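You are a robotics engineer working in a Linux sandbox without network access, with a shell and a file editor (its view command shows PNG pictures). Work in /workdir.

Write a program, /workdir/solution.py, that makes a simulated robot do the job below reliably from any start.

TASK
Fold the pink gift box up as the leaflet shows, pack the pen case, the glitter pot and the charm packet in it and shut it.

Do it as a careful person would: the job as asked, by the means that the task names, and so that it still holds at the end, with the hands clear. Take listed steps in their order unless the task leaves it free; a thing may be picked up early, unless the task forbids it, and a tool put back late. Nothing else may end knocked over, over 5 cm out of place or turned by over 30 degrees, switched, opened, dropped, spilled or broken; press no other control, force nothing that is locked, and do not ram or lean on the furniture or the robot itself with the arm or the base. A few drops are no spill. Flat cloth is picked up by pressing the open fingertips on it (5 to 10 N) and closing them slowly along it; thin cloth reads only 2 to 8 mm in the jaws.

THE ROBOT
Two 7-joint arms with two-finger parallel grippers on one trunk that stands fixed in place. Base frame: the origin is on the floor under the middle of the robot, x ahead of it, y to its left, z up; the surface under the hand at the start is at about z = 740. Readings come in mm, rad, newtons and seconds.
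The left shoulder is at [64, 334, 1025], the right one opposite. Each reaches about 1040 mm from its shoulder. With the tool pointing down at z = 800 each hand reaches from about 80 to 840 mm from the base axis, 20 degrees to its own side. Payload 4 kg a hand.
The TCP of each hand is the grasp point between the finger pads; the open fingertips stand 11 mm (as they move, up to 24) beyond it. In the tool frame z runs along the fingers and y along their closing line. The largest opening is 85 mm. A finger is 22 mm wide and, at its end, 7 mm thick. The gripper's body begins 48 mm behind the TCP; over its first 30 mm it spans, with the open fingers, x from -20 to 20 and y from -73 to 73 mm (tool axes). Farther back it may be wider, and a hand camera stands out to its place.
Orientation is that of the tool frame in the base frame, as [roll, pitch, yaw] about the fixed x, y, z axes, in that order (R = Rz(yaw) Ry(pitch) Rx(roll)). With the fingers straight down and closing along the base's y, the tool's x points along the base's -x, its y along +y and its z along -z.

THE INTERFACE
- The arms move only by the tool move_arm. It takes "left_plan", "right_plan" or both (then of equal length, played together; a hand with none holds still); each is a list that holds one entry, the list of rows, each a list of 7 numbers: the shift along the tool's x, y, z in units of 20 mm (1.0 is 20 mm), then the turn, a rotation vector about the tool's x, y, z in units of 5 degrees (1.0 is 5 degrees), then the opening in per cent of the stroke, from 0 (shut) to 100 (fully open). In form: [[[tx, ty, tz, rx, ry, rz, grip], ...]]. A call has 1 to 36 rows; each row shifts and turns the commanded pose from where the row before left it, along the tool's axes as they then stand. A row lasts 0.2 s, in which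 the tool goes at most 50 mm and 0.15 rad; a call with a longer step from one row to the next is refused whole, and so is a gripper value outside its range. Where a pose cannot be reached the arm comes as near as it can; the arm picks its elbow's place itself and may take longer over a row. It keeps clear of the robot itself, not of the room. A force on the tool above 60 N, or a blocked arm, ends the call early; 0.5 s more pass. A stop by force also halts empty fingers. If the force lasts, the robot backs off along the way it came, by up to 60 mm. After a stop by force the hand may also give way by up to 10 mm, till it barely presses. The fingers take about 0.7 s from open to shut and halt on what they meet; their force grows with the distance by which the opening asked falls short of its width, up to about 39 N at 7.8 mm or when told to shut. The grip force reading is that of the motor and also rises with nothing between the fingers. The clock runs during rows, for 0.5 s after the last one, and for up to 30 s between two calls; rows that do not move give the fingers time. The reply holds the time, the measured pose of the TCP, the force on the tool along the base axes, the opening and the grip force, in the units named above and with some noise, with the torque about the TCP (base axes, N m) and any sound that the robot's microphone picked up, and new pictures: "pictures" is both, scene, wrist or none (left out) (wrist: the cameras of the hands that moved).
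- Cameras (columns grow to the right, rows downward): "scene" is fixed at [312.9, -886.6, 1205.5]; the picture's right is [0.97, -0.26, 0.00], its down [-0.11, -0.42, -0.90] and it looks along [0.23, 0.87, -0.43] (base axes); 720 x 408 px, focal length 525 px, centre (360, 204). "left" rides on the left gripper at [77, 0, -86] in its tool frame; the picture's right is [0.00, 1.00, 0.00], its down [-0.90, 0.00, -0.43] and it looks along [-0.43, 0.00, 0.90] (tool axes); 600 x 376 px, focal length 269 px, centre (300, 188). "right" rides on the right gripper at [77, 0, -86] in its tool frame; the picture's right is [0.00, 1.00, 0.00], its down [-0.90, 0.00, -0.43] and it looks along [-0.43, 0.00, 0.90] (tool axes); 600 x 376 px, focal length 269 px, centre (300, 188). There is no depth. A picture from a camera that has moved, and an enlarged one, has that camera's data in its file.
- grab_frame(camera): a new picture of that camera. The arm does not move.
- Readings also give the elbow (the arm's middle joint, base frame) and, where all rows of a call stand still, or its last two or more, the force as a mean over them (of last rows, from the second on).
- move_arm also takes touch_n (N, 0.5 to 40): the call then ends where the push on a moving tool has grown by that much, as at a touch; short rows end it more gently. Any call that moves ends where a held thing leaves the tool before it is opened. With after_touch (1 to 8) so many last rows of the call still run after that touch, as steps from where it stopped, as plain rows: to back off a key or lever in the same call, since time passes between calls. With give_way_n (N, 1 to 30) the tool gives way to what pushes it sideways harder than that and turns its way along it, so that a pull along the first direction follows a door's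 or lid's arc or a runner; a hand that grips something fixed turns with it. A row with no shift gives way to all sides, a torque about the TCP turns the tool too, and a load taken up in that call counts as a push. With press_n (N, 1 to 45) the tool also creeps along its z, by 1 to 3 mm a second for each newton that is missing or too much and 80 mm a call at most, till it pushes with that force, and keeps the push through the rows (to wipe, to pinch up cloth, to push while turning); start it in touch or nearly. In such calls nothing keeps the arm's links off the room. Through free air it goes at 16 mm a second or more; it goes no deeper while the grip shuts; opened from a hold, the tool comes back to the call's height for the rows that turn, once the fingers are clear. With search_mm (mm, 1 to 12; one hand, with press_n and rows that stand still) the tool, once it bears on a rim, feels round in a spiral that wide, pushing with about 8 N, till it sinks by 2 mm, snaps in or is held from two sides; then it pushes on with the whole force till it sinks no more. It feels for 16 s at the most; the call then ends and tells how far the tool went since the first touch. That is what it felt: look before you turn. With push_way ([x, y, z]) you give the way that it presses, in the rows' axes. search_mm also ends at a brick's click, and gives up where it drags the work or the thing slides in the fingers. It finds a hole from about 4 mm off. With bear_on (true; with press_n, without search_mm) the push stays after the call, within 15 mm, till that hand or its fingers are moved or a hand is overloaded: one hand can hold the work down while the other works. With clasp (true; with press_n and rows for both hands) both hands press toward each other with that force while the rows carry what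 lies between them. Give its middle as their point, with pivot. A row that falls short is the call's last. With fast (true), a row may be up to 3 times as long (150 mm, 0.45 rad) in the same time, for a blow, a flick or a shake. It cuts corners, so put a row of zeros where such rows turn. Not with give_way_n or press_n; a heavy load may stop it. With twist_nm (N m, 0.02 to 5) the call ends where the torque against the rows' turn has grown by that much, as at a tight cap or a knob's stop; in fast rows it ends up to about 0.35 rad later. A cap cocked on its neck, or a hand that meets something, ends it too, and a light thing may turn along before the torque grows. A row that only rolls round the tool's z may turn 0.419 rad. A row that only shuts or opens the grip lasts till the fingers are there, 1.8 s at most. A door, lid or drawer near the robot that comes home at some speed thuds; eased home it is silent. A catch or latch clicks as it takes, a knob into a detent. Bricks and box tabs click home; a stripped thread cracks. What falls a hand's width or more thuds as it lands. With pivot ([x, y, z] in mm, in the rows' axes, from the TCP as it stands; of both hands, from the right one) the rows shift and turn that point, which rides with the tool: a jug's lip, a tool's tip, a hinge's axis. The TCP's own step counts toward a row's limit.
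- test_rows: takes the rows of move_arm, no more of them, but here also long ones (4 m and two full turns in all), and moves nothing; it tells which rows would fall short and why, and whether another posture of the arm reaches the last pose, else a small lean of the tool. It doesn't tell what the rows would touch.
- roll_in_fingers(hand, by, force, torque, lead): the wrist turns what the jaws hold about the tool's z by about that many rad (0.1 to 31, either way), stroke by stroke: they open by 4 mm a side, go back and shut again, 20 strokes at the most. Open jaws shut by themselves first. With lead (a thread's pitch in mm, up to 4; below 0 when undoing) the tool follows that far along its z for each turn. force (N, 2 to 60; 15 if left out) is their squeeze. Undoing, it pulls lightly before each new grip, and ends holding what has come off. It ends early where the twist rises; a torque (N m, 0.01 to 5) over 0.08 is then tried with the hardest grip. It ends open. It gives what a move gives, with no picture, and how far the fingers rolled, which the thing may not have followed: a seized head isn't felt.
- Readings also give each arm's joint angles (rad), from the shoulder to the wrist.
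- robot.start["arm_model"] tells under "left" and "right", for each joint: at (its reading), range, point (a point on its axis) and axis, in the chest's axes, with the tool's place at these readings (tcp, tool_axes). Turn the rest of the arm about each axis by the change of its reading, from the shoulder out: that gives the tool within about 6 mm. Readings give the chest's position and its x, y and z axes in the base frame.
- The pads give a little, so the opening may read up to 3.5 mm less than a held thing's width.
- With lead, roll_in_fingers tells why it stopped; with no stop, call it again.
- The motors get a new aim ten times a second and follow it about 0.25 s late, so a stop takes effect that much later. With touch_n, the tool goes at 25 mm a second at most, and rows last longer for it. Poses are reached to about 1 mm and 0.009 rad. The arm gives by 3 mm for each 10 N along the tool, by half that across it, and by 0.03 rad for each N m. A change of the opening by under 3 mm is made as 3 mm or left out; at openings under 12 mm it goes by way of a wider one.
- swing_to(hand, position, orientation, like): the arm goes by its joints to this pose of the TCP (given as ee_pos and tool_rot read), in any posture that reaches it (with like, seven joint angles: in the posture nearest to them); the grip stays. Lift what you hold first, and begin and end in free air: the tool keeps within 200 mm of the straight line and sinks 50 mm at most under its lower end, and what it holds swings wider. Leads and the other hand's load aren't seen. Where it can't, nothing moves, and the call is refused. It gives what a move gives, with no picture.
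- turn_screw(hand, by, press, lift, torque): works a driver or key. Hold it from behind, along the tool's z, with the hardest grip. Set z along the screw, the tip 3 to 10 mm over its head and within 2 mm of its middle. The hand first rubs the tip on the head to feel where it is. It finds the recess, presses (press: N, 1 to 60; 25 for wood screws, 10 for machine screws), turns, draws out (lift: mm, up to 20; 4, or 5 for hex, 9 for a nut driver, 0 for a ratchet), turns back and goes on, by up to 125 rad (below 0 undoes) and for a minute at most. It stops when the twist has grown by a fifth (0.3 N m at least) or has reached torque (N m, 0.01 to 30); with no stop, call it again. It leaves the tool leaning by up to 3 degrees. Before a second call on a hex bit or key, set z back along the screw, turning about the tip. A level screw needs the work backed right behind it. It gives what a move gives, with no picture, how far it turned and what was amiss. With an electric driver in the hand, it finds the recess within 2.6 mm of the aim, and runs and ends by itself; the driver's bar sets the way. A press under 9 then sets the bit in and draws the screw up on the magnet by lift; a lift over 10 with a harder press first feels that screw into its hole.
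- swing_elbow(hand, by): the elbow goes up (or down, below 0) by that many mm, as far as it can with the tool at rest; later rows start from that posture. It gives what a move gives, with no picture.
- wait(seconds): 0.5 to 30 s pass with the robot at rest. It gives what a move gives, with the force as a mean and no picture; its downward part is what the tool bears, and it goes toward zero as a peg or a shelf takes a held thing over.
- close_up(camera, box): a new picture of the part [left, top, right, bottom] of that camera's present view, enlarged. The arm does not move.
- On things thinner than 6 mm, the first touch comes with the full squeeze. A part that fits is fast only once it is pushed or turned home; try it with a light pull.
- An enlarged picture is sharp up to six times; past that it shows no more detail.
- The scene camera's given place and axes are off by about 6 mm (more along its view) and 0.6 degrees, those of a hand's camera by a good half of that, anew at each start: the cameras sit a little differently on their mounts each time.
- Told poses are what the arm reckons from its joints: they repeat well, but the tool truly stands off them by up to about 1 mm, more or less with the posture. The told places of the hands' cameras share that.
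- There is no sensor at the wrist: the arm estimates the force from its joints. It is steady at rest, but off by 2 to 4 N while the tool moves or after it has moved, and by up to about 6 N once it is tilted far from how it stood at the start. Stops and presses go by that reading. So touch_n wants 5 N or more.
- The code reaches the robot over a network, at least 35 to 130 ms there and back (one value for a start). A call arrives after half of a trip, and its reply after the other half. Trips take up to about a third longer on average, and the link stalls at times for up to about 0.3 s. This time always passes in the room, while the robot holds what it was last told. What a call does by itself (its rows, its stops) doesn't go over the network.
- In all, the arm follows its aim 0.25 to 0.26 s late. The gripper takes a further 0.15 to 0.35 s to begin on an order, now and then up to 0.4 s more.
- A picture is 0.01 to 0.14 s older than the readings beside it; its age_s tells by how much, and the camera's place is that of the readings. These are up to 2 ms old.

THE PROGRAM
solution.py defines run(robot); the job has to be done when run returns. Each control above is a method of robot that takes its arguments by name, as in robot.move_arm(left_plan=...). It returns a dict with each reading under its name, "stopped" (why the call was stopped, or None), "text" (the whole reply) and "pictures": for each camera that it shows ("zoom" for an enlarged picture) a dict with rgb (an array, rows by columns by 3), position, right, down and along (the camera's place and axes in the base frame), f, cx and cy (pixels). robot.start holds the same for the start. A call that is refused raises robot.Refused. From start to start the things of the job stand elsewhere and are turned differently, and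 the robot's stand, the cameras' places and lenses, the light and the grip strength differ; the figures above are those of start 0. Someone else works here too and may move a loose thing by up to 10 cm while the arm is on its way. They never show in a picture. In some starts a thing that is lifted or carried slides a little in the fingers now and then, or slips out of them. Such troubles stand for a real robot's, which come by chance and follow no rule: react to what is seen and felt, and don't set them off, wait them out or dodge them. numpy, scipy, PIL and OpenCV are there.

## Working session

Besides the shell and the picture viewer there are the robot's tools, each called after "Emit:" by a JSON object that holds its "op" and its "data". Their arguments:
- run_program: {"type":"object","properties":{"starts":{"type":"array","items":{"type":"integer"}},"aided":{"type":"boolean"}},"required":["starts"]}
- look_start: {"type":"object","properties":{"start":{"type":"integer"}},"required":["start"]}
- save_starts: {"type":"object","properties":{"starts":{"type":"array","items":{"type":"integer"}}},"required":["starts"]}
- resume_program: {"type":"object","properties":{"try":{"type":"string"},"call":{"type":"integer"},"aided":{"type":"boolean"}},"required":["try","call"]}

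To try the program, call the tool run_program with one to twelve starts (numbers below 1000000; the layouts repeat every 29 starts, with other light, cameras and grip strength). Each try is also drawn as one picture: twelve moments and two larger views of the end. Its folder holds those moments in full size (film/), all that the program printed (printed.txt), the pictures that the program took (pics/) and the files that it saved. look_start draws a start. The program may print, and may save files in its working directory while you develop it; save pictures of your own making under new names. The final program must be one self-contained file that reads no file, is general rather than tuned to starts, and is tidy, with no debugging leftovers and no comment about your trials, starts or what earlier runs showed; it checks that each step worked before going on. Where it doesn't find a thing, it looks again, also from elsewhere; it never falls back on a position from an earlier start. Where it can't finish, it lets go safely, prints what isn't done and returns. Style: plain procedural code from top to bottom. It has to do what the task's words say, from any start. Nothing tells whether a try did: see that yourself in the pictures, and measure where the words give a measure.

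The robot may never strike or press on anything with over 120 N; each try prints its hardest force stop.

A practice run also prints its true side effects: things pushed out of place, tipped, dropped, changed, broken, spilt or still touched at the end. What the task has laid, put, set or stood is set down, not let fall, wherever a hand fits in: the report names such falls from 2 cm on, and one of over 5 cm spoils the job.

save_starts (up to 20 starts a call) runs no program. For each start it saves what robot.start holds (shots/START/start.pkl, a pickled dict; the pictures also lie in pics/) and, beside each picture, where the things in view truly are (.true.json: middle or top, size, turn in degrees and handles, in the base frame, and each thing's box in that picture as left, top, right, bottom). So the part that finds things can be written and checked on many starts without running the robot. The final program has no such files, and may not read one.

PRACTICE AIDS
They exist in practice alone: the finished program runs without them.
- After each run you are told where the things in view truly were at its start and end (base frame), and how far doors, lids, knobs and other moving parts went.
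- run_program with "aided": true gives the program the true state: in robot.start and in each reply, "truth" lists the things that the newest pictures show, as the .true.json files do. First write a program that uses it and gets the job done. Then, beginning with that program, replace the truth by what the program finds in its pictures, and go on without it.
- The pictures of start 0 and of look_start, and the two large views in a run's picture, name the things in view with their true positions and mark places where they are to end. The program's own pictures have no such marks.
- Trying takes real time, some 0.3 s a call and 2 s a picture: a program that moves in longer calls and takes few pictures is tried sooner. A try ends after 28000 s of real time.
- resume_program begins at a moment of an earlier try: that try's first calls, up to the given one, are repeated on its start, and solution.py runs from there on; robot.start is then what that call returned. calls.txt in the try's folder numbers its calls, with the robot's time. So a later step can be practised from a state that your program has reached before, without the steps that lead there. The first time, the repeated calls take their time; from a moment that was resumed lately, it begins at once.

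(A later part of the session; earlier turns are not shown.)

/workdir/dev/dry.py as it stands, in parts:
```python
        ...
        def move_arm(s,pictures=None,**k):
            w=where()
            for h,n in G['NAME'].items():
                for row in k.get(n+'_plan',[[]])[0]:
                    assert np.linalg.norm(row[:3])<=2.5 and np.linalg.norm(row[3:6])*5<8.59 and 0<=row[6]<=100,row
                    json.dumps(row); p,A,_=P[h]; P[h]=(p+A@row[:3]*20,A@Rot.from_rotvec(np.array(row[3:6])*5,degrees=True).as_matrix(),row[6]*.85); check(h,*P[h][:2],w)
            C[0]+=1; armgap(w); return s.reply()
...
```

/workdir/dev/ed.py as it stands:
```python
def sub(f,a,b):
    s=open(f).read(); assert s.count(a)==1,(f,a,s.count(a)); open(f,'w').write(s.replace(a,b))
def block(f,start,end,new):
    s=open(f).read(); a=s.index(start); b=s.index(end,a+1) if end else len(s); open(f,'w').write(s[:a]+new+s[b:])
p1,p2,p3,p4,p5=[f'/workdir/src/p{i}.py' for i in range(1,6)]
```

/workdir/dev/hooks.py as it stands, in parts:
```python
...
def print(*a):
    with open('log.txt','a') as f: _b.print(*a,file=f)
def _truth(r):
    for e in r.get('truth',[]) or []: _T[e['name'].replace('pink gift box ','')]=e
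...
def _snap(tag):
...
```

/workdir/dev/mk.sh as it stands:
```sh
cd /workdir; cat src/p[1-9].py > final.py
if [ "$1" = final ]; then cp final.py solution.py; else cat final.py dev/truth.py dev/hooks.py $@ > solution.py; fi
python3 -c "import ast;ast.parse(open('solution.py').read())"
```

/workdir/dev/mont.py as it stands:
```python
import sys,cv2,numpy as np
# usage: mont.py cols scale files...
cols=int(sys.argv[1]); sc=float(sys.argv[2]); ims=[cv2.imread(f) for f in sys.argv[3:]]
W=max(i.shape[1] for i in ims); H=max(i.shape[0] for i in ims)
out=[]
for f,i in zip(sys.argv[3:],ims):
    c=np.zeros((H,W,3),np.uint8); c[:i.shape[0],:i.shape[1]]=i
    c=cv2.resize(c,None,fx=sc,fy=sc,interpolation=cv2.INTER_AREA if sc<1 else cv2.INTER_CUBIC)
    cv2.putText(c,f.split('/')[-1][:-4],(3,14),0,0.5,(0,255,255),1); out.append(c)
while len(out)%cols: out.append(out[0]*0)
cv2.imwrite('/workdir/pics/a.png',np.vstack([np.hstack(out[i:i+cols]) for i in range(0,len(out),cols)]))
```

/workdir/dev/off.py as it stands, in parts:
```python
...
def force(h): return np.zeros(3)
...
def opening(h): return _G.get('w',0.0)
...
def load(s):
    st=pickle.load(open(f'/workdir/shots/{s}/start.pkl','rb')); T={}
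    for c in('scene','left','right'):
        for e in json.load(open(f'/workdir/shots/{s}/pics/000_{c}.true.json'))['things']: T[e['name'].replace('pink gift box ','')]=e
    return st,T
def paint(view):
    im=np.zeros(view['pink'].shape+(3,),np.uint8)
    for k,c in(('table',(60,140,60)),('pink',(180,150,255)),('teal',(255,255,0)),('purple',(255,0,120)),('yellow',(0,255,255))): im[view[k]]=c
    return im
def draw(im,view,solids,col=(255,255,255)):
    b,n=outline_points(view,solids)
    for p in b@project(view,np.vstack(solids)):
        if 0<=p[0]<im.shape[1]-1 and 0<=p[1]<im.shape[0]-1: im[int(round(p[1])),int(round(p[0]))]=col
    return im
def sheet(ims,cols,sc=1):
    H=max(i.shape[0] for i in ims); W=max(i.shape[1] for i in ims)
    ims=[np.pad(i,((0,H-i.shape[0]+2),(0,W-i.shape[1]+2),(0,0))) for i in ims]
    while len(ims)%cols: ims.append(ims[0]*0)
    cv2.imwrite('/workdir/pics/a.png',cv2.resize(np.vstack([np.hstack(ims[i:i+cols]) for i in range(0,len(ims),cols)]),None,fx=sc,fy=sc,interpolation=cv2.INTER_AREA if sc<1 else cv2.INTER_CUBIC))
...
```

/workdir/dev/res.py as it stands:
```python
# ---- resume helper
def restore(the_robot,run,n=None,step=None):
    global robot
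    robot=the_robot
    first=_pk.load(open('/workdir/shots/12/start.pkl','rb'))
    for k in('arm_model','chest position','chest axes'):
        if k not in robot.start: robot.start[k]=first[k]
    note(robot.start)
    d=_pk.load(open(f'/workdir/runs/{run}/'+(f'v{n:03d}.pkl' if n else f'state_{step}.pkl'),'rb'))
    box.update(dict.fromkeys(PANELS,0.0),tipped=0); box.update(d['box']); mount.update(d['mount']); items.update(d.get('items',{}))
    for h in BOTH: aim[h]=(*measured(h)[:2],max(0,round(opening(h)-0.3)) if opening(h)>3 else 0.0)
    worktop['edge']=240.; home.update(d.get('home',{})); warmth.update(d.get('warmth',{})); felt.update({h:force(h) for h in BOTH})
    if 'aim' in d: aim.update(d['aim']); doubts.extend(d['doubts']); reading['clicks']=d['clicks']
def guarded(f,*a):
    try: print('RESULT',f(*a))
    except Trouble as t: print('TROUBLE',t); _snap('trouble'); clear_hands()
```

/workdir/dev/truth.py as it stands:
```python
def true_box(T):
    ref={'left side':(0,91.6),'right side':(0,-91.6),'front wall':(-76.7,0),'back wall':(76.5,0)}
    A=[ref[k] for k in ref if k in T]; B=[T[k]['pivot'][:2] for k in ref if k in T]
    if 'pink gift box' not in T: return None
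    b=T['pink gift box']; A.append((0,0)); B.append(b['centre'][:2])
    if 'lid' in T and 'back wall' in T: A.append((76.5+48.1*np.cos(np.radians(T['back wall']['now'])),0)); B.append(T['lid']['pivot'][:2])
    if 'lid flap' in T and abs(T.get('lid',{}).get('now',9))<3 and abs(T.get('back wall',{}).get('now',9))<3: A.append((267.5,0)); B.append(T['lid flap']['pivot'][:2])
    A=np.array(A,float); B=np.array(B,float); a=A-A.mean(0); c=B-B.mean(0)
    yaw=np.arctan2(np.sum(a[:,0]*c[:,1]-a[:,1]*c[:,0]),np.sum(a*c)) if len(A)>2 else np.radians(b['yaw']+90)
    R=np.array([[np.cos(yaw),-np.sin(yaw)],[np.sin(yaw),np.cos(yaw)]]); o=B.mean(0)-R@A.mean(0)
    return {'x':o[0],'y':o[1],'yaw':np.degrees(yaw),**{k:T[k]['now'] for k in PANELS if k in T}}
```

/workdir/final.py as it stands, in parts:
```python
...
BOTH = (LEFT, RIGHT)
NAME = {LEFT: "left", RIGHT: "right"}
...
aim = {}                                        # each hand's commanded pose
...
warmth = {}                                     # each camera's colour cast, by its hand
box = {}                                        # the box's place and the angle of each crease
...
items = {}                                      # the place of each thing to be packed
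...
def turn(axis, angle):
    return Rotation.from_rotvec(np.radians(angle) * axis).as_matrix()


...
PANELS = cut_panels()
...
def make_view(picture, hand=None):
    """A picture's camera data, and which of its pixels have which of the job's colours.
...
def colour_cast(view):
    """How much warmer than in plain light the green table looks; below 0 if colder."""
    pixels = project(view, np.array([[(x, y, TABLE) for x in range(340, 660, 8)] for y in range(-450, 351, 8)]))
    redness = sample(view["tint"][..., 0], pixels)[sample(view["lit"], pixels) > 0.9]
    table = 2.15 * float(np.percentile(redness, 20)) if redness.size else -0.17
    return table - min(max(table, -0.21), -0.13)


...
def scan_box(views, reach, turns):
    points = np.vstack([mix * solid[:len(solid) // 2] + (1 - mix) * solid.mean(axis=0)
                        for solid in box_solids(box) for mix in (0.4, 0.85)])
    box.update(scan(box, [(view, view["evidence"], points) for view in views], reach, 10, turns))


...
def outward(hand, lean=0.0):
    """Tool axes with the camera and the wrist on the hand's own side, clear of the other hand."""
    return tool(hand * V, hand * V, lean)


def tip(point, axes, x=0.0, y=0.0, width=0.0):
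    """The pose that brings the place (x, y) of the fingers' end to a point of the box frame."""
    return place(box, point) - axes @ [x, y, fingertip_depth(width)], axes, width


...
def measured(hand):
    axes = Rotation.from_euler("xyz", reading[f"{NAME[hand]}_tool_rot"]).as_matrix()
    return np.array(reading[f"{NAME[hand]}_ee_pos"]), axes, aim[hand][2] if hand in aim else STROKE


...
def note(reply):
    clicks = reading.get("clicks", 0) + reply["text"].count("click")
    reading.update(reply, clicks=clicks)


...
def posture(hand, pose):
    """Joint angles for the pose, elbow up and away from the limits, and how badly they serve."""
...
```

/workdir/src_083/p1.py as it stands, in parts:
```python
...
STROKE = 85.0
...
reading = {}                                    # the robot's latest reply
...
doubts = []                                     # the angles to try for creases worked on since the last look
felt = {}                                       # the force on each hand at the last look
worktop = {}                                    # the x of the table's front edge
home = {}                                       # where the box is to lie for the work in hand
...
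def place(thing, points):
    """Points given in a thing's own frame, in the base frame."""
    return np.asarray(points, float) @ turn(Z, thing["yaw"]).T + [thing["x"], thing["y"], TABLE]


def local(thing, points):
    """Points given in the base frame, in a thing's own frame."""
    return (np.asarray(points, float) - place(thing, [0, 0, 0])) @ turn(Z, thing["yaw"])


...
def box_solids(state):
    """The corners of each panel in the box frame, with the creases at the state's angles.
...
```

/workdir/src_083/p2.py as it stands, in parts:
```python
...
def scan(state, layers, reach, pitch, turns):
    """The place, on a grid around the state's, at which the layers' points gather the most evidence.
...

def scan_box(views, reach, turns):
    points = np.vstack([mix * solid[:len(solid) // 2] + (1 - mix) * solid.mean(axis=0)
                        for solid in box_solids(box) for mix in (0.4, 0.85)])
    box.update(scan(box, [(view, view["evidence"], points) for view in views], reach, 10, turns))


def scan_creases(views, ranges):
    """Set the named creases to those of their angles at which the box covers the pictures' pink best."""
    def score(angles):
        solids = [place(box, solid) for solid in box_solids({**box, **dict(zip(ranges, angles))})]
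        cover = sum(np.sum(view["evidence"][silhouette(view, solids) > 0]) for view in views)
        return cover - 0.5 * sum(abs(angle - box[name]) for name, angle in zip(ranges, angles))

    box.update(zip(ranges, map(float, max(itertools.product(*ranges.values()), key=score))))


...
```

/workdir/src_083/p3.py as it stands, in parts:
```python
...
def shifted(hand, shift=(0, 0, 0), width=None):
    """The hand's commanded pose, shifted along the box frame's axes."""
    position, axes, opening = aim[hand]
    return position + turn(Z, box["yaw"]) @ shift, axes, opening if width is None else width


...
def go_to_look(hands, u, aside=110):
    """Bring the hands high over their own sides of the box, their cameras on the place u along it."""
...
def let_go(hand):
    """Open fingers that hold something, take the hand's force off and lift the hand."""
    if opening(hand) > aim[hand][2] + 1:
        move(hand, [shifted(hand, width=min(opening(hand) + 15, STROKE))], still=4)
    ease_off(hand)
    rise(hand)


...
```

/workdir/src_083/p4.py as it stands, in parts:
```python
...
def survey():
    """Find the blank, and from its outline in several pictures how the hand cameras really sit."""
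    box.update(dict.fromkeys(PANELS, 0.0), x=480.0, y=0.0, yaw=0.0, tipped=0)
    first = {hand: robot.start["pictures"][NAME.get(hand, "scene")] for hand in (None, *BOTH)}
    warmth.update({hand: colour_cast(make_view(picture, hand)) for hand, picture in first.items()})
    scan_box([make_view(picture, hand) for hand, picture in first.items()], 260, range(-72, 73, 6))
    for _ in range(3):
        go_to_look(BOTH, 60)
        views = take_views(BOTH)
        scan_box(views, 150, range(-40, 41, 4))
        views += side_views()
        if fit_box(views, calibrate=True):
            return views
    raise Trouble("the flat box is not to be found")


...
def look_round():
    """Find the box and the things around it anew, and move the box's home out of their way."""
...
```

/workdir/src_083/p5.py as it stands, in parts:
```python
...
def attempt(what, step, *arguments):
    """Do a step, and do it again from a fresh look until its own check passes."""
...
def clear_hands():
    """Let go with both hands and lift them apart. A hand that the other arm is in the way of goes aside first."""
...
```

```bash
cd /workdir; for s in 284 285; do cut -c1-260 runs/083_start$s/calls.txt; done; tail -32 runs/083_start28/calls.txt | cut -c1-230; python3 - <<'E'
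import json,glob
for s in (284,285,283):
    for f in sorted(glob.glob(f'runs/083_start{s}/pics/*.json'))[:7]:
        d=json.load(open(f)); print(s,f[-16:],[round(x) for x in d['position']],[round(x,2) for x in d['along']])
E
python3 dev/mont.py 3 0.9 runs/083_start284/pics/000_*.png runs/083_start285/pics/000_*.png
```

```text
1 5.6 s move_arm
2 6.5 s move_arm
3 7.2 s move_arm
4 8.0 s move_arm
5 8.7 s move_arm
6 9.5 s move_arm
7 10.2 s move_arm
1 5.8 s move_arm
2 6.7 s move_arm
3 7.5 s move_arm
4 8.2 s move_arm
5 9.0 s move_arm
6 9.8 s move_arm
7 10.5 s move_arm
8 11.4 s move_arm
177 466.5 s move_arm
178 467.6 s move_arm
179 468.4 s move_arm
180 469.3 s move_arm
181 470.3 s move_arm
182 471.2 s move_arm
183 472.4 s move_arm
184 473.3 s move_arm
185 474.3 s move_arm
186 475.6 s move_arm
187 476.6 s move_arm
188 478.0 s move_arm
189 479.4 s move_arm
190 482.2 s swing_to
191 484.6 s swing_to
192 484.8 s grab_frame
193 485.0 s grab_frame
194 488.4 s swing_to
195 489.9 s swing_to
196 490.0 s grab_frame
197 490.2 s grab_frame
198 494.9 s swing_to
199 497.0 s swing_to
200 497.2 s grab_frame
201 497.4 s grab_frame
202 499.9 s move_arm
203 501.9 s move_arm
204 502.8 s move_arm
205 503.6 s move_arm
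206 504.5 s move_arm
207 505.3 s move_arm
208 506.2 s move_arm
284 cs/000_left.json [379, 60, 1105] [0.43, -0.0, -0.9]
284 s/000_right.json [481, -377, 1093] [0.43, 0.0, -0.9]
284 s/000_scene.json [291, -1211, 1312] [0.16, 0.92, -0.37]
285 cs/000_left.json [416, 231, 1128] [0.43, 0.0, -0.9]
285 s/000_right.json [467, -318, 1067] [0.43, 0.0, -0.9]
285 s/000_scene.json [-23, -674, 1118] [0.51, 0.79, -0.35]
283 cs/000_left.json [370, 105, 1164] [0.43, 0.0, -0.9]
283 s/000_right.json [403, -257, 1117] [0.43, 0.0, -0.9]
283 s/000_scene.json [168, -710, 1123] [0.42, 0.85, -0.33]
283 cs/008_left.json [517, 172, 1088] [-0.0, -0.65, -0.76]
283 s/009_right.json [518, -253, 1088] [-0.0, 0.64, -0.77]
283 cs/014_left.json [506, 130, 1111] [-0.43, -0.0, -0.9]
283 s/015_right.json [508, -250, 1110] [-0.43, -0.0, -0.9]
```

View /workdir/pics/a.png

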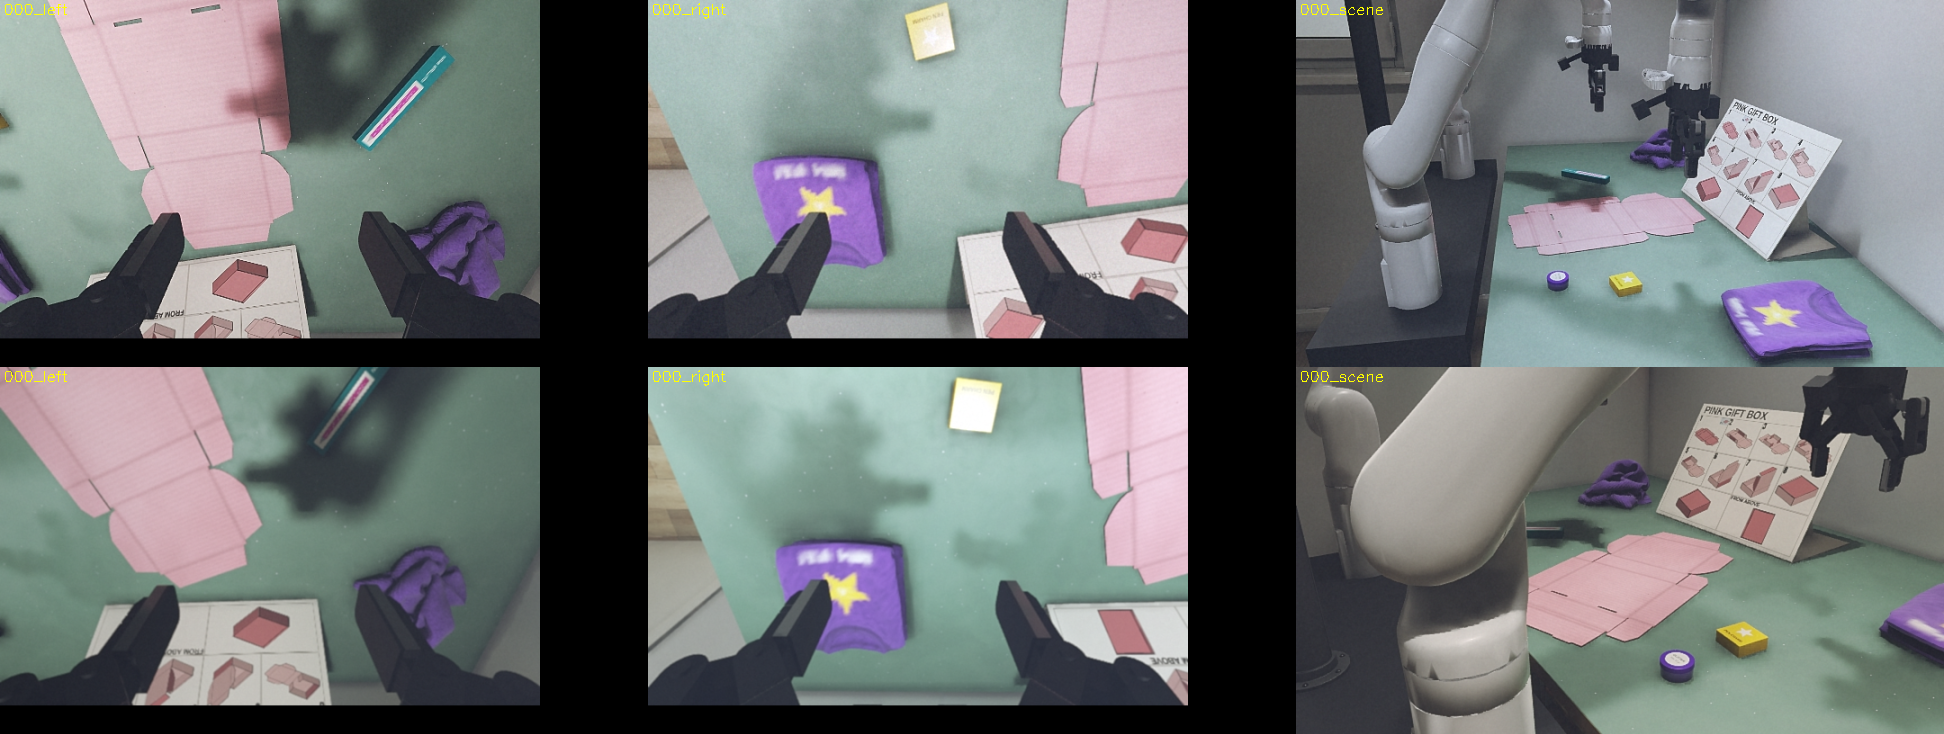

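View /workdir/runs/083_start28/film.png

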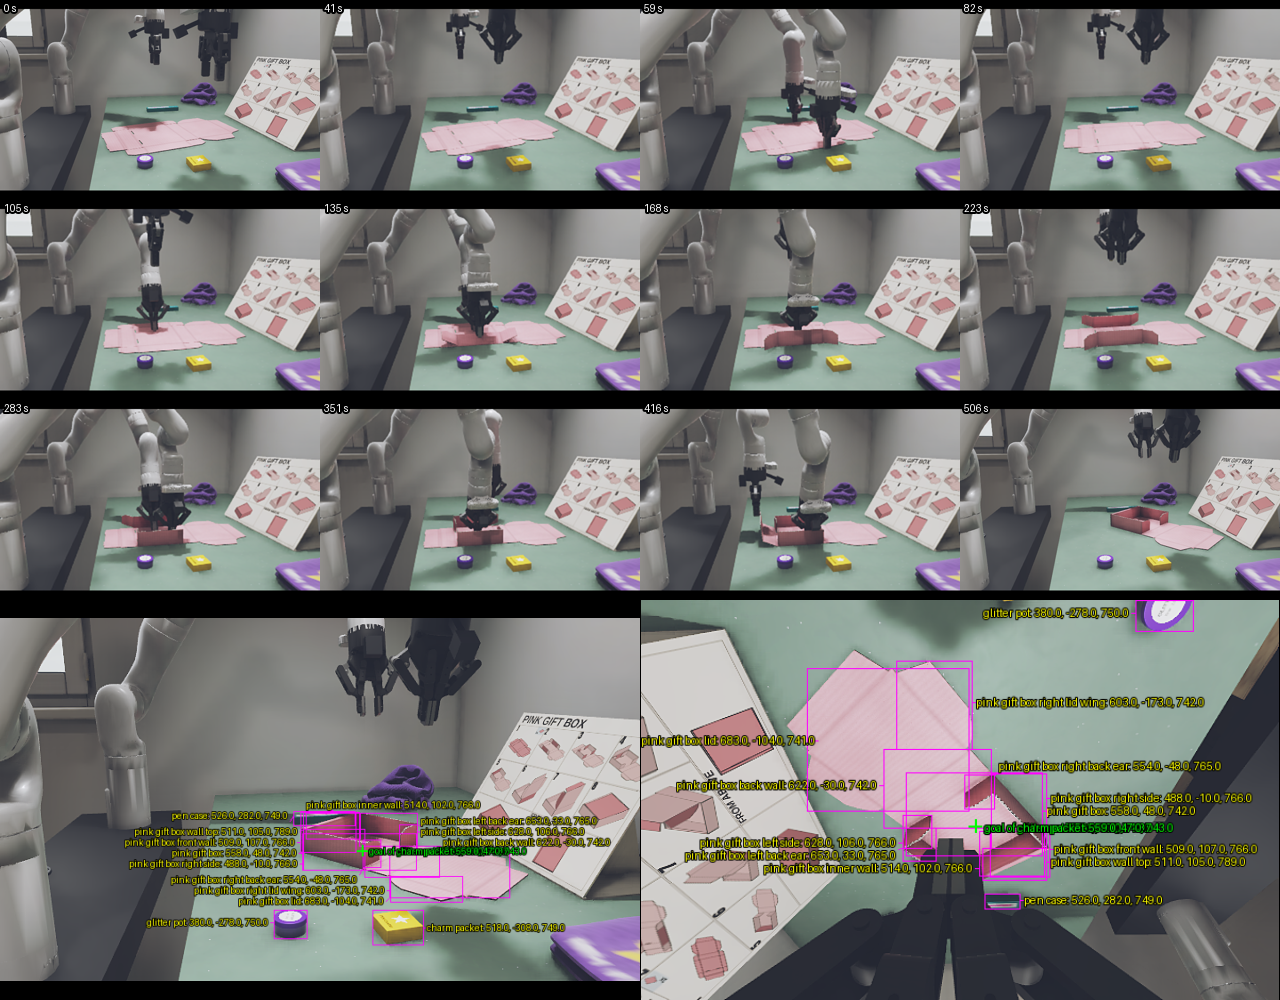

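Emit:
{"op": "save_starts", "data": {"starts": [284,285]}}

```text
shots/284: start.pkl, pics/000_scene.true.json, pics/000_right.true.json, pics/000_left.true.json
shots/285: start.pkl, pics/000_scene.true.json, pics/000_right.true.json, pics/000_left.true.json
```

```bash
cd /workdir; cat > dev/e19.py <<'E'
import pickle,numpy as np,sys
np.set_printoptions(precision=2,suppress=True,linewidth=200)
exec(open('/workdir/final.py').read())
for s in sys.argv[1:]:
    class R: start=pickle.load(open(f'/workdir/shots/{s}/start.pkl','rb'))
    robot=R; note(R.start); aim.clear(); aim.update({h:measured(h) for h in BOTH}); warmth.clear()
    box.update(dict.fromkeys(PANELS, 0.0), x=480.0, y=0.0, yaw=0.0, tipped=0)
    first = {hand: robot.start["pictures"][NAME.get(hand, "scene")] for hand in (None, *BOTH)}
    warmth.update({hand: colour_cast(make_view(picture, hand)) for hand, picture in first.items()})
    scan_box([make_view(picture, hand) for hand, picture in first.items()], 260, range(-72, 73, 6))
    print(s,box['x'],box['y'],box['yaw'],'chest',R.start['chest position'])
    square = turn(Z, -box["yaw"])
    for hand in BOTH:
        p=tip(60 * U + square @ [0, hand * 110, 260], square @ outward(hand, 7 + 110 / 14))
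        print(' ',hand,aim[hand][0],'->',p[0],np.array(R.start[NAME[hand]+'_joint angles']),*posture(hand,p))
print(np.array(R.start['arm_model']['left']['range']).T)
E
python3 dev/e19.py 284 285 12 6; diff <(sed -n '/^def travel/,/^def look(/p' final_073.py) <(sed -n '/^def travel/,/^def look(/p' final.py); sed -n 140,177p runs/083_start28/calls.txt | tr '\n' ';'; ls runs/083_start28/pics | tail -24 | tr '\n' ' '
```

```text
284 700.0 -10.0 0.0 chest [-0.0, -0.0, 1024.8]
  1 [ 455.9   60.3 1019. ] -> [ 760.    106.15 1023.18] [ 0.38  0.45 -0.34  1.39  0.15  1.32  2.42] [ 0.21  1.15  0.54  0.03 -0.8   1.84 -1.86] 3.9735813059521923
  -1 [ 558.4 -376.6 1006.6] -> [ 760.   -126.15 1023.18] [ 0.41  0.59  0.9   1.37 -0.46  1.4  -2.67] [ 0.18  1.15  0.48  0.03 -0.74  1.85 -1.83] 3.287357001058765
285 720.0 130.0 6.0 chest [0.2, -0.0, 1024.7]
  1 [ 492.5  230.7 1041.7] -> [ 779.67  252.42 1023.18] [-0.26  0.42 -0.73  1.45  0.29  1.38  2.65] [ 0.01  1.15  0.62  0.03 -0.89  1.88 -1.66] 4.926092734993873
  -1 [ 543.9 -317.8  980.5] -> [ 779.67   20.12 1023.18] [-0.57  0.71 -1.1   1.44  0.64  1.38  2.59] [ 0.38  1.17  1.2   0.03 -1.44  1.71 -2.  ] 19.72943951464986
12 440.0 -50.0 -6.0 chest [-0.1, 0.0, 1024.6]
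  1 [ 453.9   68.1 1045.9] -> [ 499.67   59.88 1023.18] [ 0.34  0.43 -0.38  1.34  0.15  1.4   2.43] [ 0.41  0.43  0.    1.41 -0.26  1.21 -1.9 ] 0.00022924528229454597
  -1 [ 521.8 -413.8 1040.4] -> [ 499.67 -172.42 1023.18] [ 0.45  0.53  1.05  1.41 -0.45  1.46 -2.55] [ 0.17  0.36 -0.    1.52 -0.27  1.23 -1.66] 0.0001271292619654976
6 590.0 50.0 -24.0 chest [0.2, -0.1, 1024.7]
  1 [ 495.5  223.3 1010.2] -> [ 644.81  141.75 1023.18] [-0.2   0.44 -0.66  1.51  0.28  1.29  2.65] [ 0.18  0.73 -0.01  0.89 -0.25  1.48 -1.74] 0.0009628920119118528
  -1 [ 503.2 -204.9 1028. ] -> [ 644.81  -90.55 1023.18] [-0.26  0.52 -0.87  1.42  0.39  1.39  2.52] [ 0.26  0.77 -0.01  0.82 -0.25  1.49 -1.82] 0.0010852158232250112
[[-3.05 -2.2  -3.05  0.03 -3.05 -2.04 -3.05]
 [ 3.05  2.2   3.05  2.53  3.05  2.04  3.05]]
140 380.9 s grab_frame;141 381.1 s grab_frame;142 383.9 s swing_to;143 389.8 s move_arm;144 391.8 s move_arm;145 393.3 s move_arm;146 394.7 s move_arm;147 396.0 s move_arm;148 397.4 s swing_to;149 397.5 s grab_frame;150 401.6 s swing_to;151 402.7 s move_arm;152 405.8 s move_arm;153 408.2 s move_arm;154 409.7 s move_arm;155 411.1 s move_arm;156 416.3 s move_arm;157 418.8 s move_arm;158 418.9 s grab_frame;159 424.9 s move_arm;160 432.2 s move_arm;161 433.9 s move_arm;162 437.1 s move_arm;163 439.8 s move_arm;164 443.0 s move_arm;165 445.3 s move_arm;166 447.6 s move_arm;167 450.1 s move_arm;168 451.5 s move_arm;169 453.0 s move_arm;170 454.0 s move_arm;171 457.3 s move_arm;172 459.4 s move_arm;173 461.4 s move_arm;174 462.7 s move_arm;175 463.9 s move_arm;176 465.2 s move_arm;177 466.5 s move_arm;151_left.json 151_left.png 161_left.json 161_left.png 175_left.json 175_left.png 176_right.json 176_right.png 185_left.json 185_left.png 195_left.json 195_left.png 231_left.json 231_left.png 232_right.json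 232_right.png 236_left.json 236_left.png 237_right.json 237_right.png 240_left.json 240_left.png 241_right.json 241_right.png 
```

```bash
cd /workdir; cat > dev/e20.py <<'E'
exec(open('/workdir/dev/off.py').read())
ims=[]
for s in sys.argv[1:]:
    st,T=load(s); warmth.clear(); _G['w0']=85.0
    P={h:st['pictures'][NAME.get(h,'scene')] for h in(None,*BOTH)}
    warmth.update({h:colour_cast(make_view(p,h)) for h,p in P.items()})
    box.update(dict.fromkeys(PANELS, 0.0), x=480.0, y=0.0, yaw=0.0, tipped=0)
    views=[make_view(p,h) for h,p in P.items()]; scan_box(views,260,range(-72,73,6)); print(s,warmth,box['x'],box['y'],box['yaw'])
    ims+=[draw(paint(v),v,[place(box,x) for x in box_solids(box)]) for v in views]
sheet(ims,3,0.8)
E
python3 dev/e20.py 284 285; ls shots | tr '\n' ' '; ls runs | wc -l; ls -d runs/*/pics/000_scene.json | wc -l
```

```text
284 {None: -0.07465978875756266, 1: -0.0054816549271345105, -1: 0.0} 700.0 -10.0 0.0
285 {None: -0.03728383608162403, 1: -0.049702418744564075, -1: -0.07807466551661493} 720.0 130.0 6.0
0 1 10 100 101 11 116 117 118 119 12 120 121 122 123 124 125 126 127 128 129 13 130 14 145 146 147 148 149 150 151 152 153 154 155 156 157 158 159 174 175 176 177 178 179 180 181 182 183 184 185 186 187 188 2 284 285 3 4 5 6 7 8 87 88 89 9 90 91 92 93 94 95 96 97 98 99 186
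130
```

View /workdir/pics/a.png

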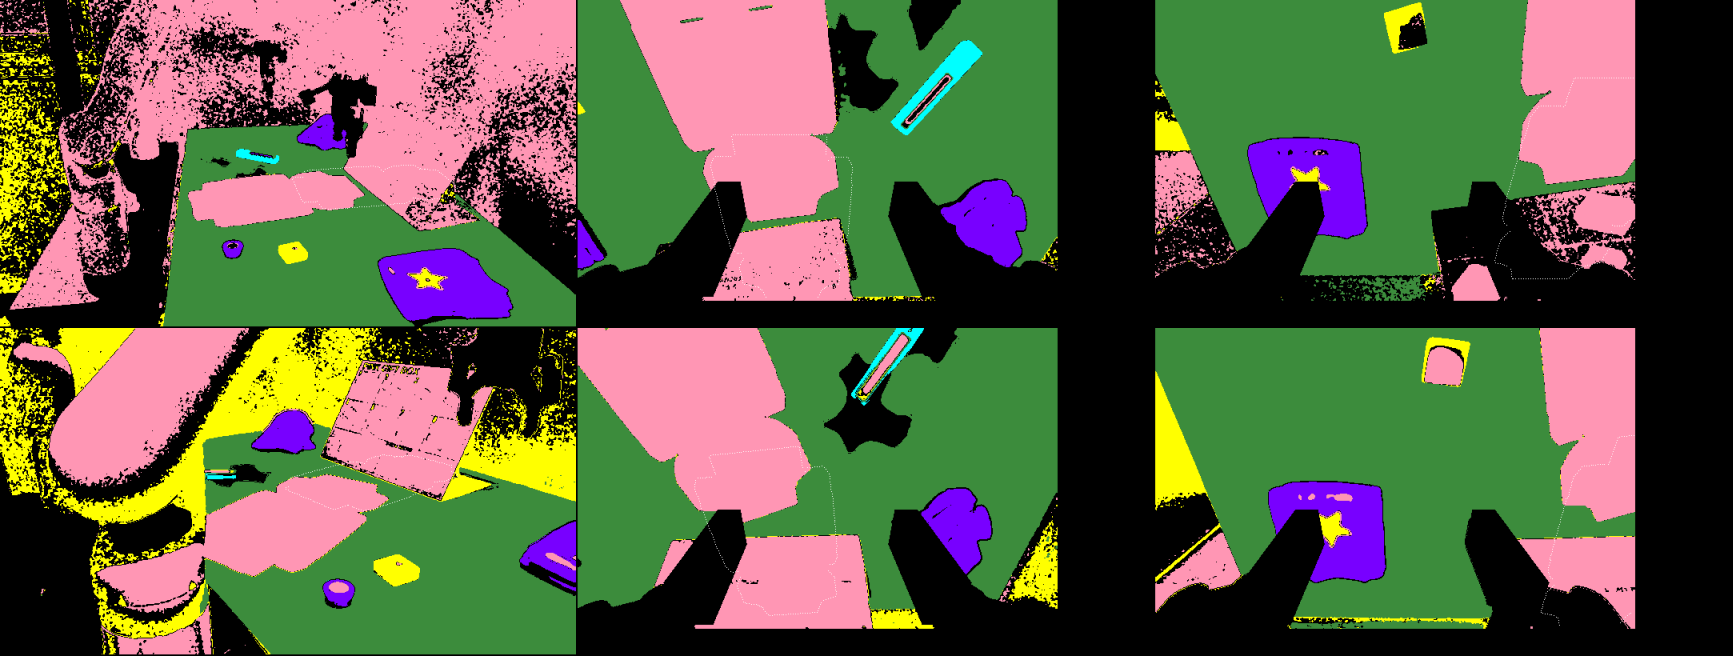

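```bash
cd /workdir; python3 - <<'E'
exec(open('/workdir/dev/ed.py').read())
block(p2,'def scan_box(','def scan_creases','''def scan_box(views, reach, turns):
    """Put the box where it covers the most pink. A flat blank must have the table all around it, too."""
    points = np.vstack([mix * solid[:len(solid) // 2] + (1 - mix) * solid.mean(axis=0)
                        for solid in box_solids(box) for mix in (0.4, 0.85)])
    layers = [(view, view["evidence"], points) for view in views]
    if not any(box[name] for name in PANELS):
        beside = (-198, 30), (-180, 115), (-110, 160), (-30, 160), (50, 160), (130, 150), (210, 148), (290, 110)
        around = [(u, side * v, 0) for u, v in beside for side in BOTH]
        layers += [(view, -view["evidence"], around) for view in views]
    box.update(scan(box, layers, reach, 10, turns))


''')
sub(p4,'''    for _ in range(3):
        go_to_look(BOTH, 60)
''','''    for _ in range(3):
        box["x"] = min(box["x"], 600)
        go_to_look(BOTH, 60)
''')
sub(p3,'''    if opening(hand) > aim[hand][2] + 1:
        move(hand, [shifted(hand, width=min(opening(hand) + 15, STROKE))], still=4)
''','''    if opening(hand) > aim[hand][2] + 1 or 3 < opening(hand) < 25:
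        move(hand, [shifted(hand, width=np.clip(opening(hand) + 15, 34, STROKE))], still=4)
''')
sub(p3,'Open fingers that hold something, take','Open fingers that hold something, if only loosely, take')
E
cat > dev/e21.py <<'E'
exec(open('/workdir/dev/off.py').read())
import re
seen={}
for d in sorted(glob.glob('/workdir/shots/*'))+sorted(glob.glob('/workdir/runs/*_start*')):
    if os.path.exists(d+'/pics/000_scene.json') and os.path.exists(d+'/pics/000_left.json') and os.path.exists(d+'/pics/000_right.json'): seen.setdefault(int(re.search(r'(\d+)$',d)[1]),d)
for s,d in sorted(seen.items(),key=lambda k:(-(k[0]%29),k[0])):
    warmth.clear(); _G['w0']=85.0; P={}
    for h in(None,*BOTH):
        f=f"{d}/pics/000_{NAME.get(h,'scene')}"; P[h]={**json.load(open(f+'.json')),'rgb':cv2.imread(f+'.png')[...,::-1].copy()}
    warmth.update({h:colour_cast(make_view(p,h)) for h,p in P.items()})
    box.update(dict.fromkeys(PANELS, 0.0), x=480.0, y=0.0, yaw=0.0, tipped=0)
    scan_box([make_view(p,h) for h,p in P.items()],260,range(-72,73,6)); print(s%29,s,int(box['x']),int(box['y']),int(box['yaw']),flush=True)
E
nohup python3 dev/e21.py > e21.txt 2>&1 &
cat dev/truth.py
cat > dev/x10.py <<'E'
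def run(r):
    global robot
    robot=r; first=_pk.load(open('/workdir/shots/12/start.pkl','rb'))
    for k in('arm_model','chest position','chest axes'):
        if k not in robot.start: robot.start[k]=first[k]
    note(robot.start); print(robot.start['text'][:900])
    box.update(dict.fromkeys(PANELS,0.0),tipped=0,x=440.,y=-55.,yaw=0.)
    aim[1]=(*measured(1)[:2],9.3); aim[-1]=(*measured(-1)[:2],0.)
    for c in('scene','left','right'): _truth(r.grab_frame(camera=c))
    tb=true_box(_T); print(tb); box.update({k:float(v) for k,v in tb.items() if k in box})
    for k in PANELS:
        if k.endswith('ear') or k.endswith('side'): box[k]=91.
    home.update(x=box['x'],y=box['y'],yaw=0.); worktop['edge']=200.; felt.update({h:np.zeros(3) for h in BOTH})
    items.update({'pen case':dict(x=526.,y=282.,yaw=2.),'glitter pot':dict(x=380.,y=-278.,yaw=0.),'charm packet':dict(x=518.,y=-308.,yaw=7.)})
    print('L',local(box,measured(1)[0]),'R',local(box,measured(-1)[0])); _snap('at177')
    doubts.append({"front wall": (0, 12, 50, 90), "wall top": (0, 35, 60, 90), "inner wall": (0, 30, 60, 90)})
    for k in range(3):
        rep=r.move_arm(right_plan=[[[*(measured(-1)[1].T@[0,0,-1]/20),0,0,0,0],[0]*7,[0]*7]],pictures='none'); note(rep); print(k,rep['stopped'],force(-1),force(1),local(box,measured(-1)[0]))
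        if rep['stopped']: break
    _snap('pressed'); reading['clicks']=2
    aim.update({h:measured(h) for h in BOTH})
    def go():
        clear_hands(); _snap('cleared'); look_round(); attempt('front',fold_front)
    guarded(go); _snap('end')
_mv=move
def move(hand,poses,**k):
    _mv(hand,poses,**k)
    if _sys._getframe(1).f_code.co_name=='press_tabs': print('   press',local(box,aim[hand][0]).round(1),local(box,measured(hand)[0]).round(1),force(hand),force(-hand))
E
bash dev/mk.sh dev/res.py dev/x10.py
```

```text
def true_box(T):
    ref={'left side':(0,91.6),'right side':(0,-91.6),'front wall':(-76.7,0),'back wall':(76.5,0)}
    A=[ref[k] for k in ref if k in T]; B=[T[k]['pivot'][:2] for k in ref if k in T]
    if 'pink gift box' not in T: return None
    b=T['pink gift box']; A.append((0,0)); B.append(b['centre'][:2])
    if 'lid' in T and 'back wall' in T: A.append((76.5+48.1*np.cos(np.radians(T['back wall']['now'])),0)); B.append(T['lid']['pivot'][:2])
    if 'lid flap' in T and abs(T.get('lid',{}).get('now',9))<3 and abs(T.get('back wall',{}).get('now',9))<3: A.append((267.5,0)); B.append(T['lid flap']['pivot'][:2])
    A=np.array(A,float); B=np.array(B,float); a=A-A.mean(0); c=B-B.mean(0)
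    yaw=np.arctan2(np.sum(a[:,0]*c[:,1]-a[:,1]*c[:,0]),np.sum(a*c)) if len(A)>2 else np.radians(b['yaw']+90)
    R=np.array([[np.cos(yaw),-np.sin(yaw)],[np.sin(yaw),np.cos(yaw)]]); o=B.mean(0)-R@A.mean(0)
    return {'x':o[0],'y':o[1],'yaw':np.degrees(yaw),**{k:T[k]['now'] for k in PANELS if k in T}}
```

Emit:
{"op": "resume_program", "data": {"try": "083_start28", "call": 177, "aided": true}}

```text
start 28: the program ran to its end; ended at 611 s after 81 calls; force stops 1, the hardest at 60 N; side effects: none; picture: runs/085_start28/film.png
truly, at the start (base frame, mm): pink gift box middle [441.0, -55.0, 741.0], turned -78.0 degrees; pen case middle [526.0, 282.0, 749.0], turned -88.0 degrees; pink gift box inside top [442.0, -55.0, 743.0], turned -78.0 degrees; glitter pot middle [380.0, -278.0, 750.0], turned -102.0 degrees; charm packet middle [518.0, -308.0, 749.0], turned -83.0 degrees; pink gift box left side middle [416.0, 58.0, 741.0], turned to 0.0 degrees (shut 90.0, open 0.0); pink gift box left back ear middle [514.0, 79.0, 741.0], turned to 0.0 degrees (shut 90.0, open 0.0); pink gift box back wall middle [539.0, -34.0, 741.0], turned to -0.0 degrees (shut 90.0, open 0.0); pink gift box left front ear middle [316.0, 36.0, 741.0], turned to -0.0 degrees (shut 90.0, open 0.0); pink gift box right side middle [465.0, -168.0, 741.0], turned to 0.0 degrees (shut 90.0, open 0.0); pink gift box right back ear middle [563.0, -147.0, 741.0], turned to 0.0 degrees (shut 90.0, open 0.0); pink gift box left lid wing middle [613.0, 90.0, 741.0], turned to 0.0 degrees (shut 90.0, open 0.0); pink gift box front wall middle [342.0, -76.0, 741.0], turned to -0.0 degrees (shut 90.0, open 0.0); pink gift box lid middle [633.0, -14.0, 741.0], turned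 to 0.0 degrees (shut 90.0, open 0.0); pink gift box wall top middle [315.0, -82.0, 741.0], turned to -0.0 degrees (shut 90.0, open 0.0); pink gift box right front ear middle [365.0, -190.0, 741.0], turned to -0.0 degrees (shut 90.0, open 0.0)
truly, at the end (base frame, mm): pink gift box middle [443.0, -58.0, 742.0], turned -91.0 degrees; pen case middle [526.0, 282.0, 749.0], turned -88.0 degrees; pink gift box inside top [445.0, -58.0, 743.0], turned -91.0 degrees; glitter pot middle [380.0, -278.0, 750.0], turned -102.0 degrees; charm packet middle [518.0, -308.0, 749.0], turned -83.0 degrees; pink gift box left side middle [446.0, 33.0, 766.0], turned to 91.2 degrees (shut 90.0, open 0.0); pink gift box right side middle [441.0, -149.0, 766.0], turned to 91.5 degrees (shut 90.0, open 0.0); pink gift box right back ear middle [514.0, -124.0, 765.0], turned to 92.6 degrees (shut 90.0, open 0.0); pink gift box wall top middle [370.0, -57.0, 789.0], turned to 94.1 degrees (shut 90.0, open 0.0); pink gift box left back ear middle [516.0, 4.0, 765.0], turned to 93.5 degrees (shut 90.0, open 0.0); pink gift box inner wall middle [374.0, -57.0, 765.0], turned to 85.0 degrees (shut 90.0, open 0.0); pink gift box front wall middle [367.0, -56.0, 766.0], turned to 89.4 degrees (shut 90.0, open 0.0); pink gift box back wall middle [544.0, -61.0, 742.0], turned to -0.2 degrees (shut 90.0, open 0.0); pink gift box right lid wing middle [640.0, -168.0, 742.0], turned to 0.0 degrees (shut 90.0, open 0.0); pink gift box left lid wing middle [645.0, 42.0, 742.0], turned to 0.1 degrees (shut 90.0, open 0.0); pink gift box lid middle [640.0, -63.0, 741.0], turned to 0.1 degrees (shut 90.0, open 0.0)
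truly, parts that move: pink gift box left side turns from 90 (shut) to 0 (open) degrees: 0 at the start, -0.1 to 160.8 on the way, 91.2 at the end; pink gift box left back ear turns from 90 (shut) to 0 (open) degrees: 0 at the start, -78.5 to 159.1 on the way, 93.5 at the end; pink gift box back wall turns from 90 (shut) to 0 (open) degrees: -0 at the start, -0.2 to 0.2 on the way, -0.2 at the end; pink gift box left front ear turns from 90 (shut) to 0 (open) degrees: -0 at the start, -78.5 to 158.9 on the way, 89.6 at the end; pink gift box right side turns from 90 (shut) to 0 (open) degrees: 0 at the start, -0.1 to 160.8 on the way, 91.5 at the end; pink gift box right back ear turns from 90 (shut) to 0 (open) degrees: 0 at the start, -78.6 to 159.6 on the way, 92.6 at the end; pink gift box left lid wing turns from 90 (shut) to 0 (open) degrees: 0 at the start, 0 to 0.1 on the way, 0.1 at the end; pink gift box front wall turns from 90 (shut) to 0 (open) degrees: -0 at the start, -0 to 90.7 on the way, 89.4 at the end
```

```bash
cd /workdir; cut -c1-200 runs/085_start28/log.txt; python3 - <<'E'
import numpy as np,collections
G=collections.defaultdict(list)
for l in open('/workdir/e21.txt'):
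    a=list(map(int,l.split())); G[a[0]].append(a[1:])
print(sum(map(len,G.values())))
for k,v in sorted(G.items()):
    v=np.array(v); m=np.median(v[:,1:],axis=0); bad=v[(abs(v[:,1:]-m)>[25,25,7]).any(1)]
    print(k,len(v),m,bad.tolist(),end=' | ')
E
```

```text
t: 466.5
left_ee_pos: [370.6, -30.6, 775.7]
left_tool_rot: [-3.14, 0.0, 1.568]
left_contact_force: [-0.5, 1.0, -0.5]
left_mean force: [-0.45, 1.04, -0.5]
left_torque: [-0.24, -0.14, 0.03]
left_gripper_width: 9.6
left_grip_force: 0.1
left_joint angles: [1.089, 0.763, 0.361, 1.752, -0.393, 0.7, -2.08]
left_elbow: [201.1, 73.8, 1327.0]
right_ee_pos: [375.6, -125.4, 814.2]
right_tool_rot: [-3.135, 0.441, -1.572]
right_contact_force: [-0.4, 0.1, 33.9]
right_mean force: [-0.48, 0.12, 33.83]
right_torque: [-0.08, 0.05, 0.14]
right_gripper_width: 0.0
right_grip_force: 23.1
right_joint angles: [0.04, 0.546, -0.244, 2.253, -0.922, 0.38, -0.948]
right_elbow: [277.0, -327.0, 1385.1]
right joints allow a turn about the tool's z of: [2.443, -6.283]
chest position: [-0.5, -0.0, 1024.8]
chest axes: [[1.0, 0.0, 0.0004], [0.0, 1.0, -0.0001], [-0.0004, 0.0001, 1.0]]
{'x': np.float64(442.7677649490384), 'y': np.float64(-55.45326352050707), 'yaw': np.float64(-0.5897419057025904), 'front wall': 90.1, 'wall top': 94.4, 'inner wall': 85.8, 'back wall': -0.0, 'lid': 0.
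L [-72.4  24.1  35.7] R [-66.4 -70.6  74.2]
   s1 at177 t=466 0.0 0.0 0 {'FW': 90.1, 'IW': 85.8, 'WT': 94.4, 'LFE': 89.7, 'RFE': 89.7, 'RS': 91.5, 'LS': 91.2, 'RBE': 94.3, 'LBE': 93.6} F [-1.  1. -0.] [-0.  0. 34.] w 9.6/0
0 stopped in row 3 (right hand): the force on the tool passed its limit at 60 N (the readings are from after the stop); the commanded pose is now the measured one [-1.7  0.6  4.2] [-0.7  0.3 -0.4] [-6
   s2 pressed t=468 -1.0 -3.0 -1 {} F [-1.  0. -0.] [-2.  1.  4.] w 10.4/2
   s3 trouble t=468 -1.0 -3.0 -1 {} F [-1.  0. -0.] [-2.  1.  4.] w 10.4/2
   s4 cleared t=481 -1.0 -2.0 -1 {} F [-0.  1. -1.] [0. 1. 1.] w 34.0/0
  v1 t=488 n=2 ok (446,-54,-1.1) err [3.3 2.5 0.5] FW=88/89 WT=89/94 IW=90/85 LS=91/91 LFE=91/90 LBE=91/94 RS=93/92 RFE=91/90 RBE=91/94
  v2 pen case (528,281,3) err 2.2 -0.8 0.8 z=749 tilt=0
  v3 glitter pot (373,-274,0) err -7.1 4.0 12.0 z=750 tilt=0
  v4 charm packet (513,-303,6) err -5.1 4.7 -0.6 z=749 tilt=0
   clear_lane -> -55.5
== front t=499.2 []
  v5 t=522 n=1 ok (445,-54,-1.0) err [2.6 2.6 0.6]
   raise_front done t=542 {} w 0.0 0.0
   roll_inner_wall done t=562 {'IW': 88.4, 'WT': 92.2} w 9.2 0.0
   press [-73.  -70.1  86.4] [-72.9 -70.5  86.6] [-0.3  2.   1.4] [ 1.   0.6 -0.7]
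   press [-73.  -70.1  73.4] [-72.3 -70.   77. ] [-1.3  1.3 12.6] [ 1.5  0.8 -1.1]
   press [-73.  -70.1  70.4] [-71.8 -70.   76.9] [-0.9  0.1 17.3] [ 2.1  0.8 -1.1]
   press [-73.  -70.1  67.4] [-71.7 -69.9  76.5] [-1.2 -0.8 25.3] [ 2.8  0.7 -1.4]
   press [-73.  -70.1  64.4] [-71.5 -69.9  76.2] [-2.  -1.2 32.8] [ 3.1  0.7 -2. ]
   press [-73.  -70.1  61.4] [-71.5 -69.9  76.1] [-2.6 -0.2 41.6] [ 3.2  0.6 -2.2]
   press [-73.  -70.1 101.4] [-72.9 -70.2 102.1] [ 1.5  0.9 -0.6] [ 1.6  0.6 -1. ]
   press_tabs done t=580 {} w 9.6 0.0
   press [-73.  -70.1  86.4] [-72.7 -70.1  86.3] [-1.6  1.8  1.7] [ 1.4  0.5 -1. ]
   press [-73.  -70.1  73.4] [-72.  -70.1  76.6] [-1.   0.1 12.9] [ 1.4  0.5 -1.1]
   press [-73.  -70.1  70.4] [-71.3 -70.1  76.5] [ 0.1 -0.6 18.2] [ 1.4  0.5 -1. ]
   press [-73.  -70.1  67.4] [-71.3 -70.1  76.3] [-0.7 -1.3 26.5] [ 1.4  0.5 -1.1]
   press [-73.  -70.1  64.4] [-71.3 -70.2  76.1] [-1.1  0.2 33.7] [ 1.4  0.5 -1. ]
   press [-73.  -70.1  61.4] [-71.3 -70.2  76. ] [-1.9 -0.3 41.8] [ 1.4  0.4 -1.1]
   press [-73.  -70.1  58.4] [-71.5 -70.1  75.8] [-2.6 -0.9 49.7] [ 1.4  0.5 -1. ]
   press [-73.  -70.1 101.4] [-72.9 -69.7 101.8] [0.3 0.  1.5] [ 1.4  0.5 -1.1]
   press_tabs done t=596 {'IW': 85.0} w 15.9 0.0
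  v6 t=610 n=2 ok (447,-55,-0.9) err [3.3 2.9 0.4] RBE=94/93
RESULT None
   s5 end t=610 -4.0 -3.0 0 {} F [ 1. -1. -0.] [1. 2. 1.] w
138
0 7 [ 460. -140.  -12.] [] | 1 9 [ 560. -110.  -36.] [] | 2 8 [ 550. -160.   30.] [] | 3 8 [400. -90.   6.] [] | 4 7 [480.  30.  18.] [[120, 490, 60, 18]] | 5 7 [440.  40.  12.] [] | 6 8 [600.  40. -24.] [] | 7 7 [500. -20. -30.] [] | 8 8 [ 475. -150.  -18.] [] | 9 8 [455. 105.  36.] [] | 10 7 [450.  70. -12.] [] | 11 7 [400. -50. -12.] [] | 12 8 [450. -50.  -6.] [[41, 460, -20, -12]] | 13 8 [430.   0. -12.] [[100, 400, 40, -24]] | 14 7 [400.  10. -12.] [] | 15 2 [475. -70. -18.] [] | 16 2 [440. -10. -18.] [] | 17 2 [400. -75. -18.] [] | 18 2 [ 530. -135.  -24.] [] | 19 2 [ 470. -150.  -24.] [] | 20 2 [515. -55. -18.] [] | 21 2 [475. -75. -36.] [] | 22 2 [465. -55.  15.] [] | 23 2 [405. -50.   6.] [] | 24 2 [415.  20.  24.] [] | 25 1 [470.  40. -18.] [] | 26 1 [480. -40.  36.] [] | 27 1 [ 440. -140.   18.] [] | 28 1 [450. -40.  12.] [] | 
```

```bash
cd /workdir; bash dev/mk.sh final; awk 'length>120' final.py; timeout 60 python3 dev/dry.py 9 2>&1 | cut -c1-300; cmp final.py solution.py && echo same; cp -r src src_086; cp final.py final_086.py
```

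```text
9 (450.0, 100.0, 36.0) calls 384 {'fold_box/survey/go_to_look:-1:roll': 10, 'fold_box/fold_front/roll_inner_wall:-1:gap': 14, 'shut_lid:-1:gap': 17, 'shut_lid:1:gap': 16}
same
```

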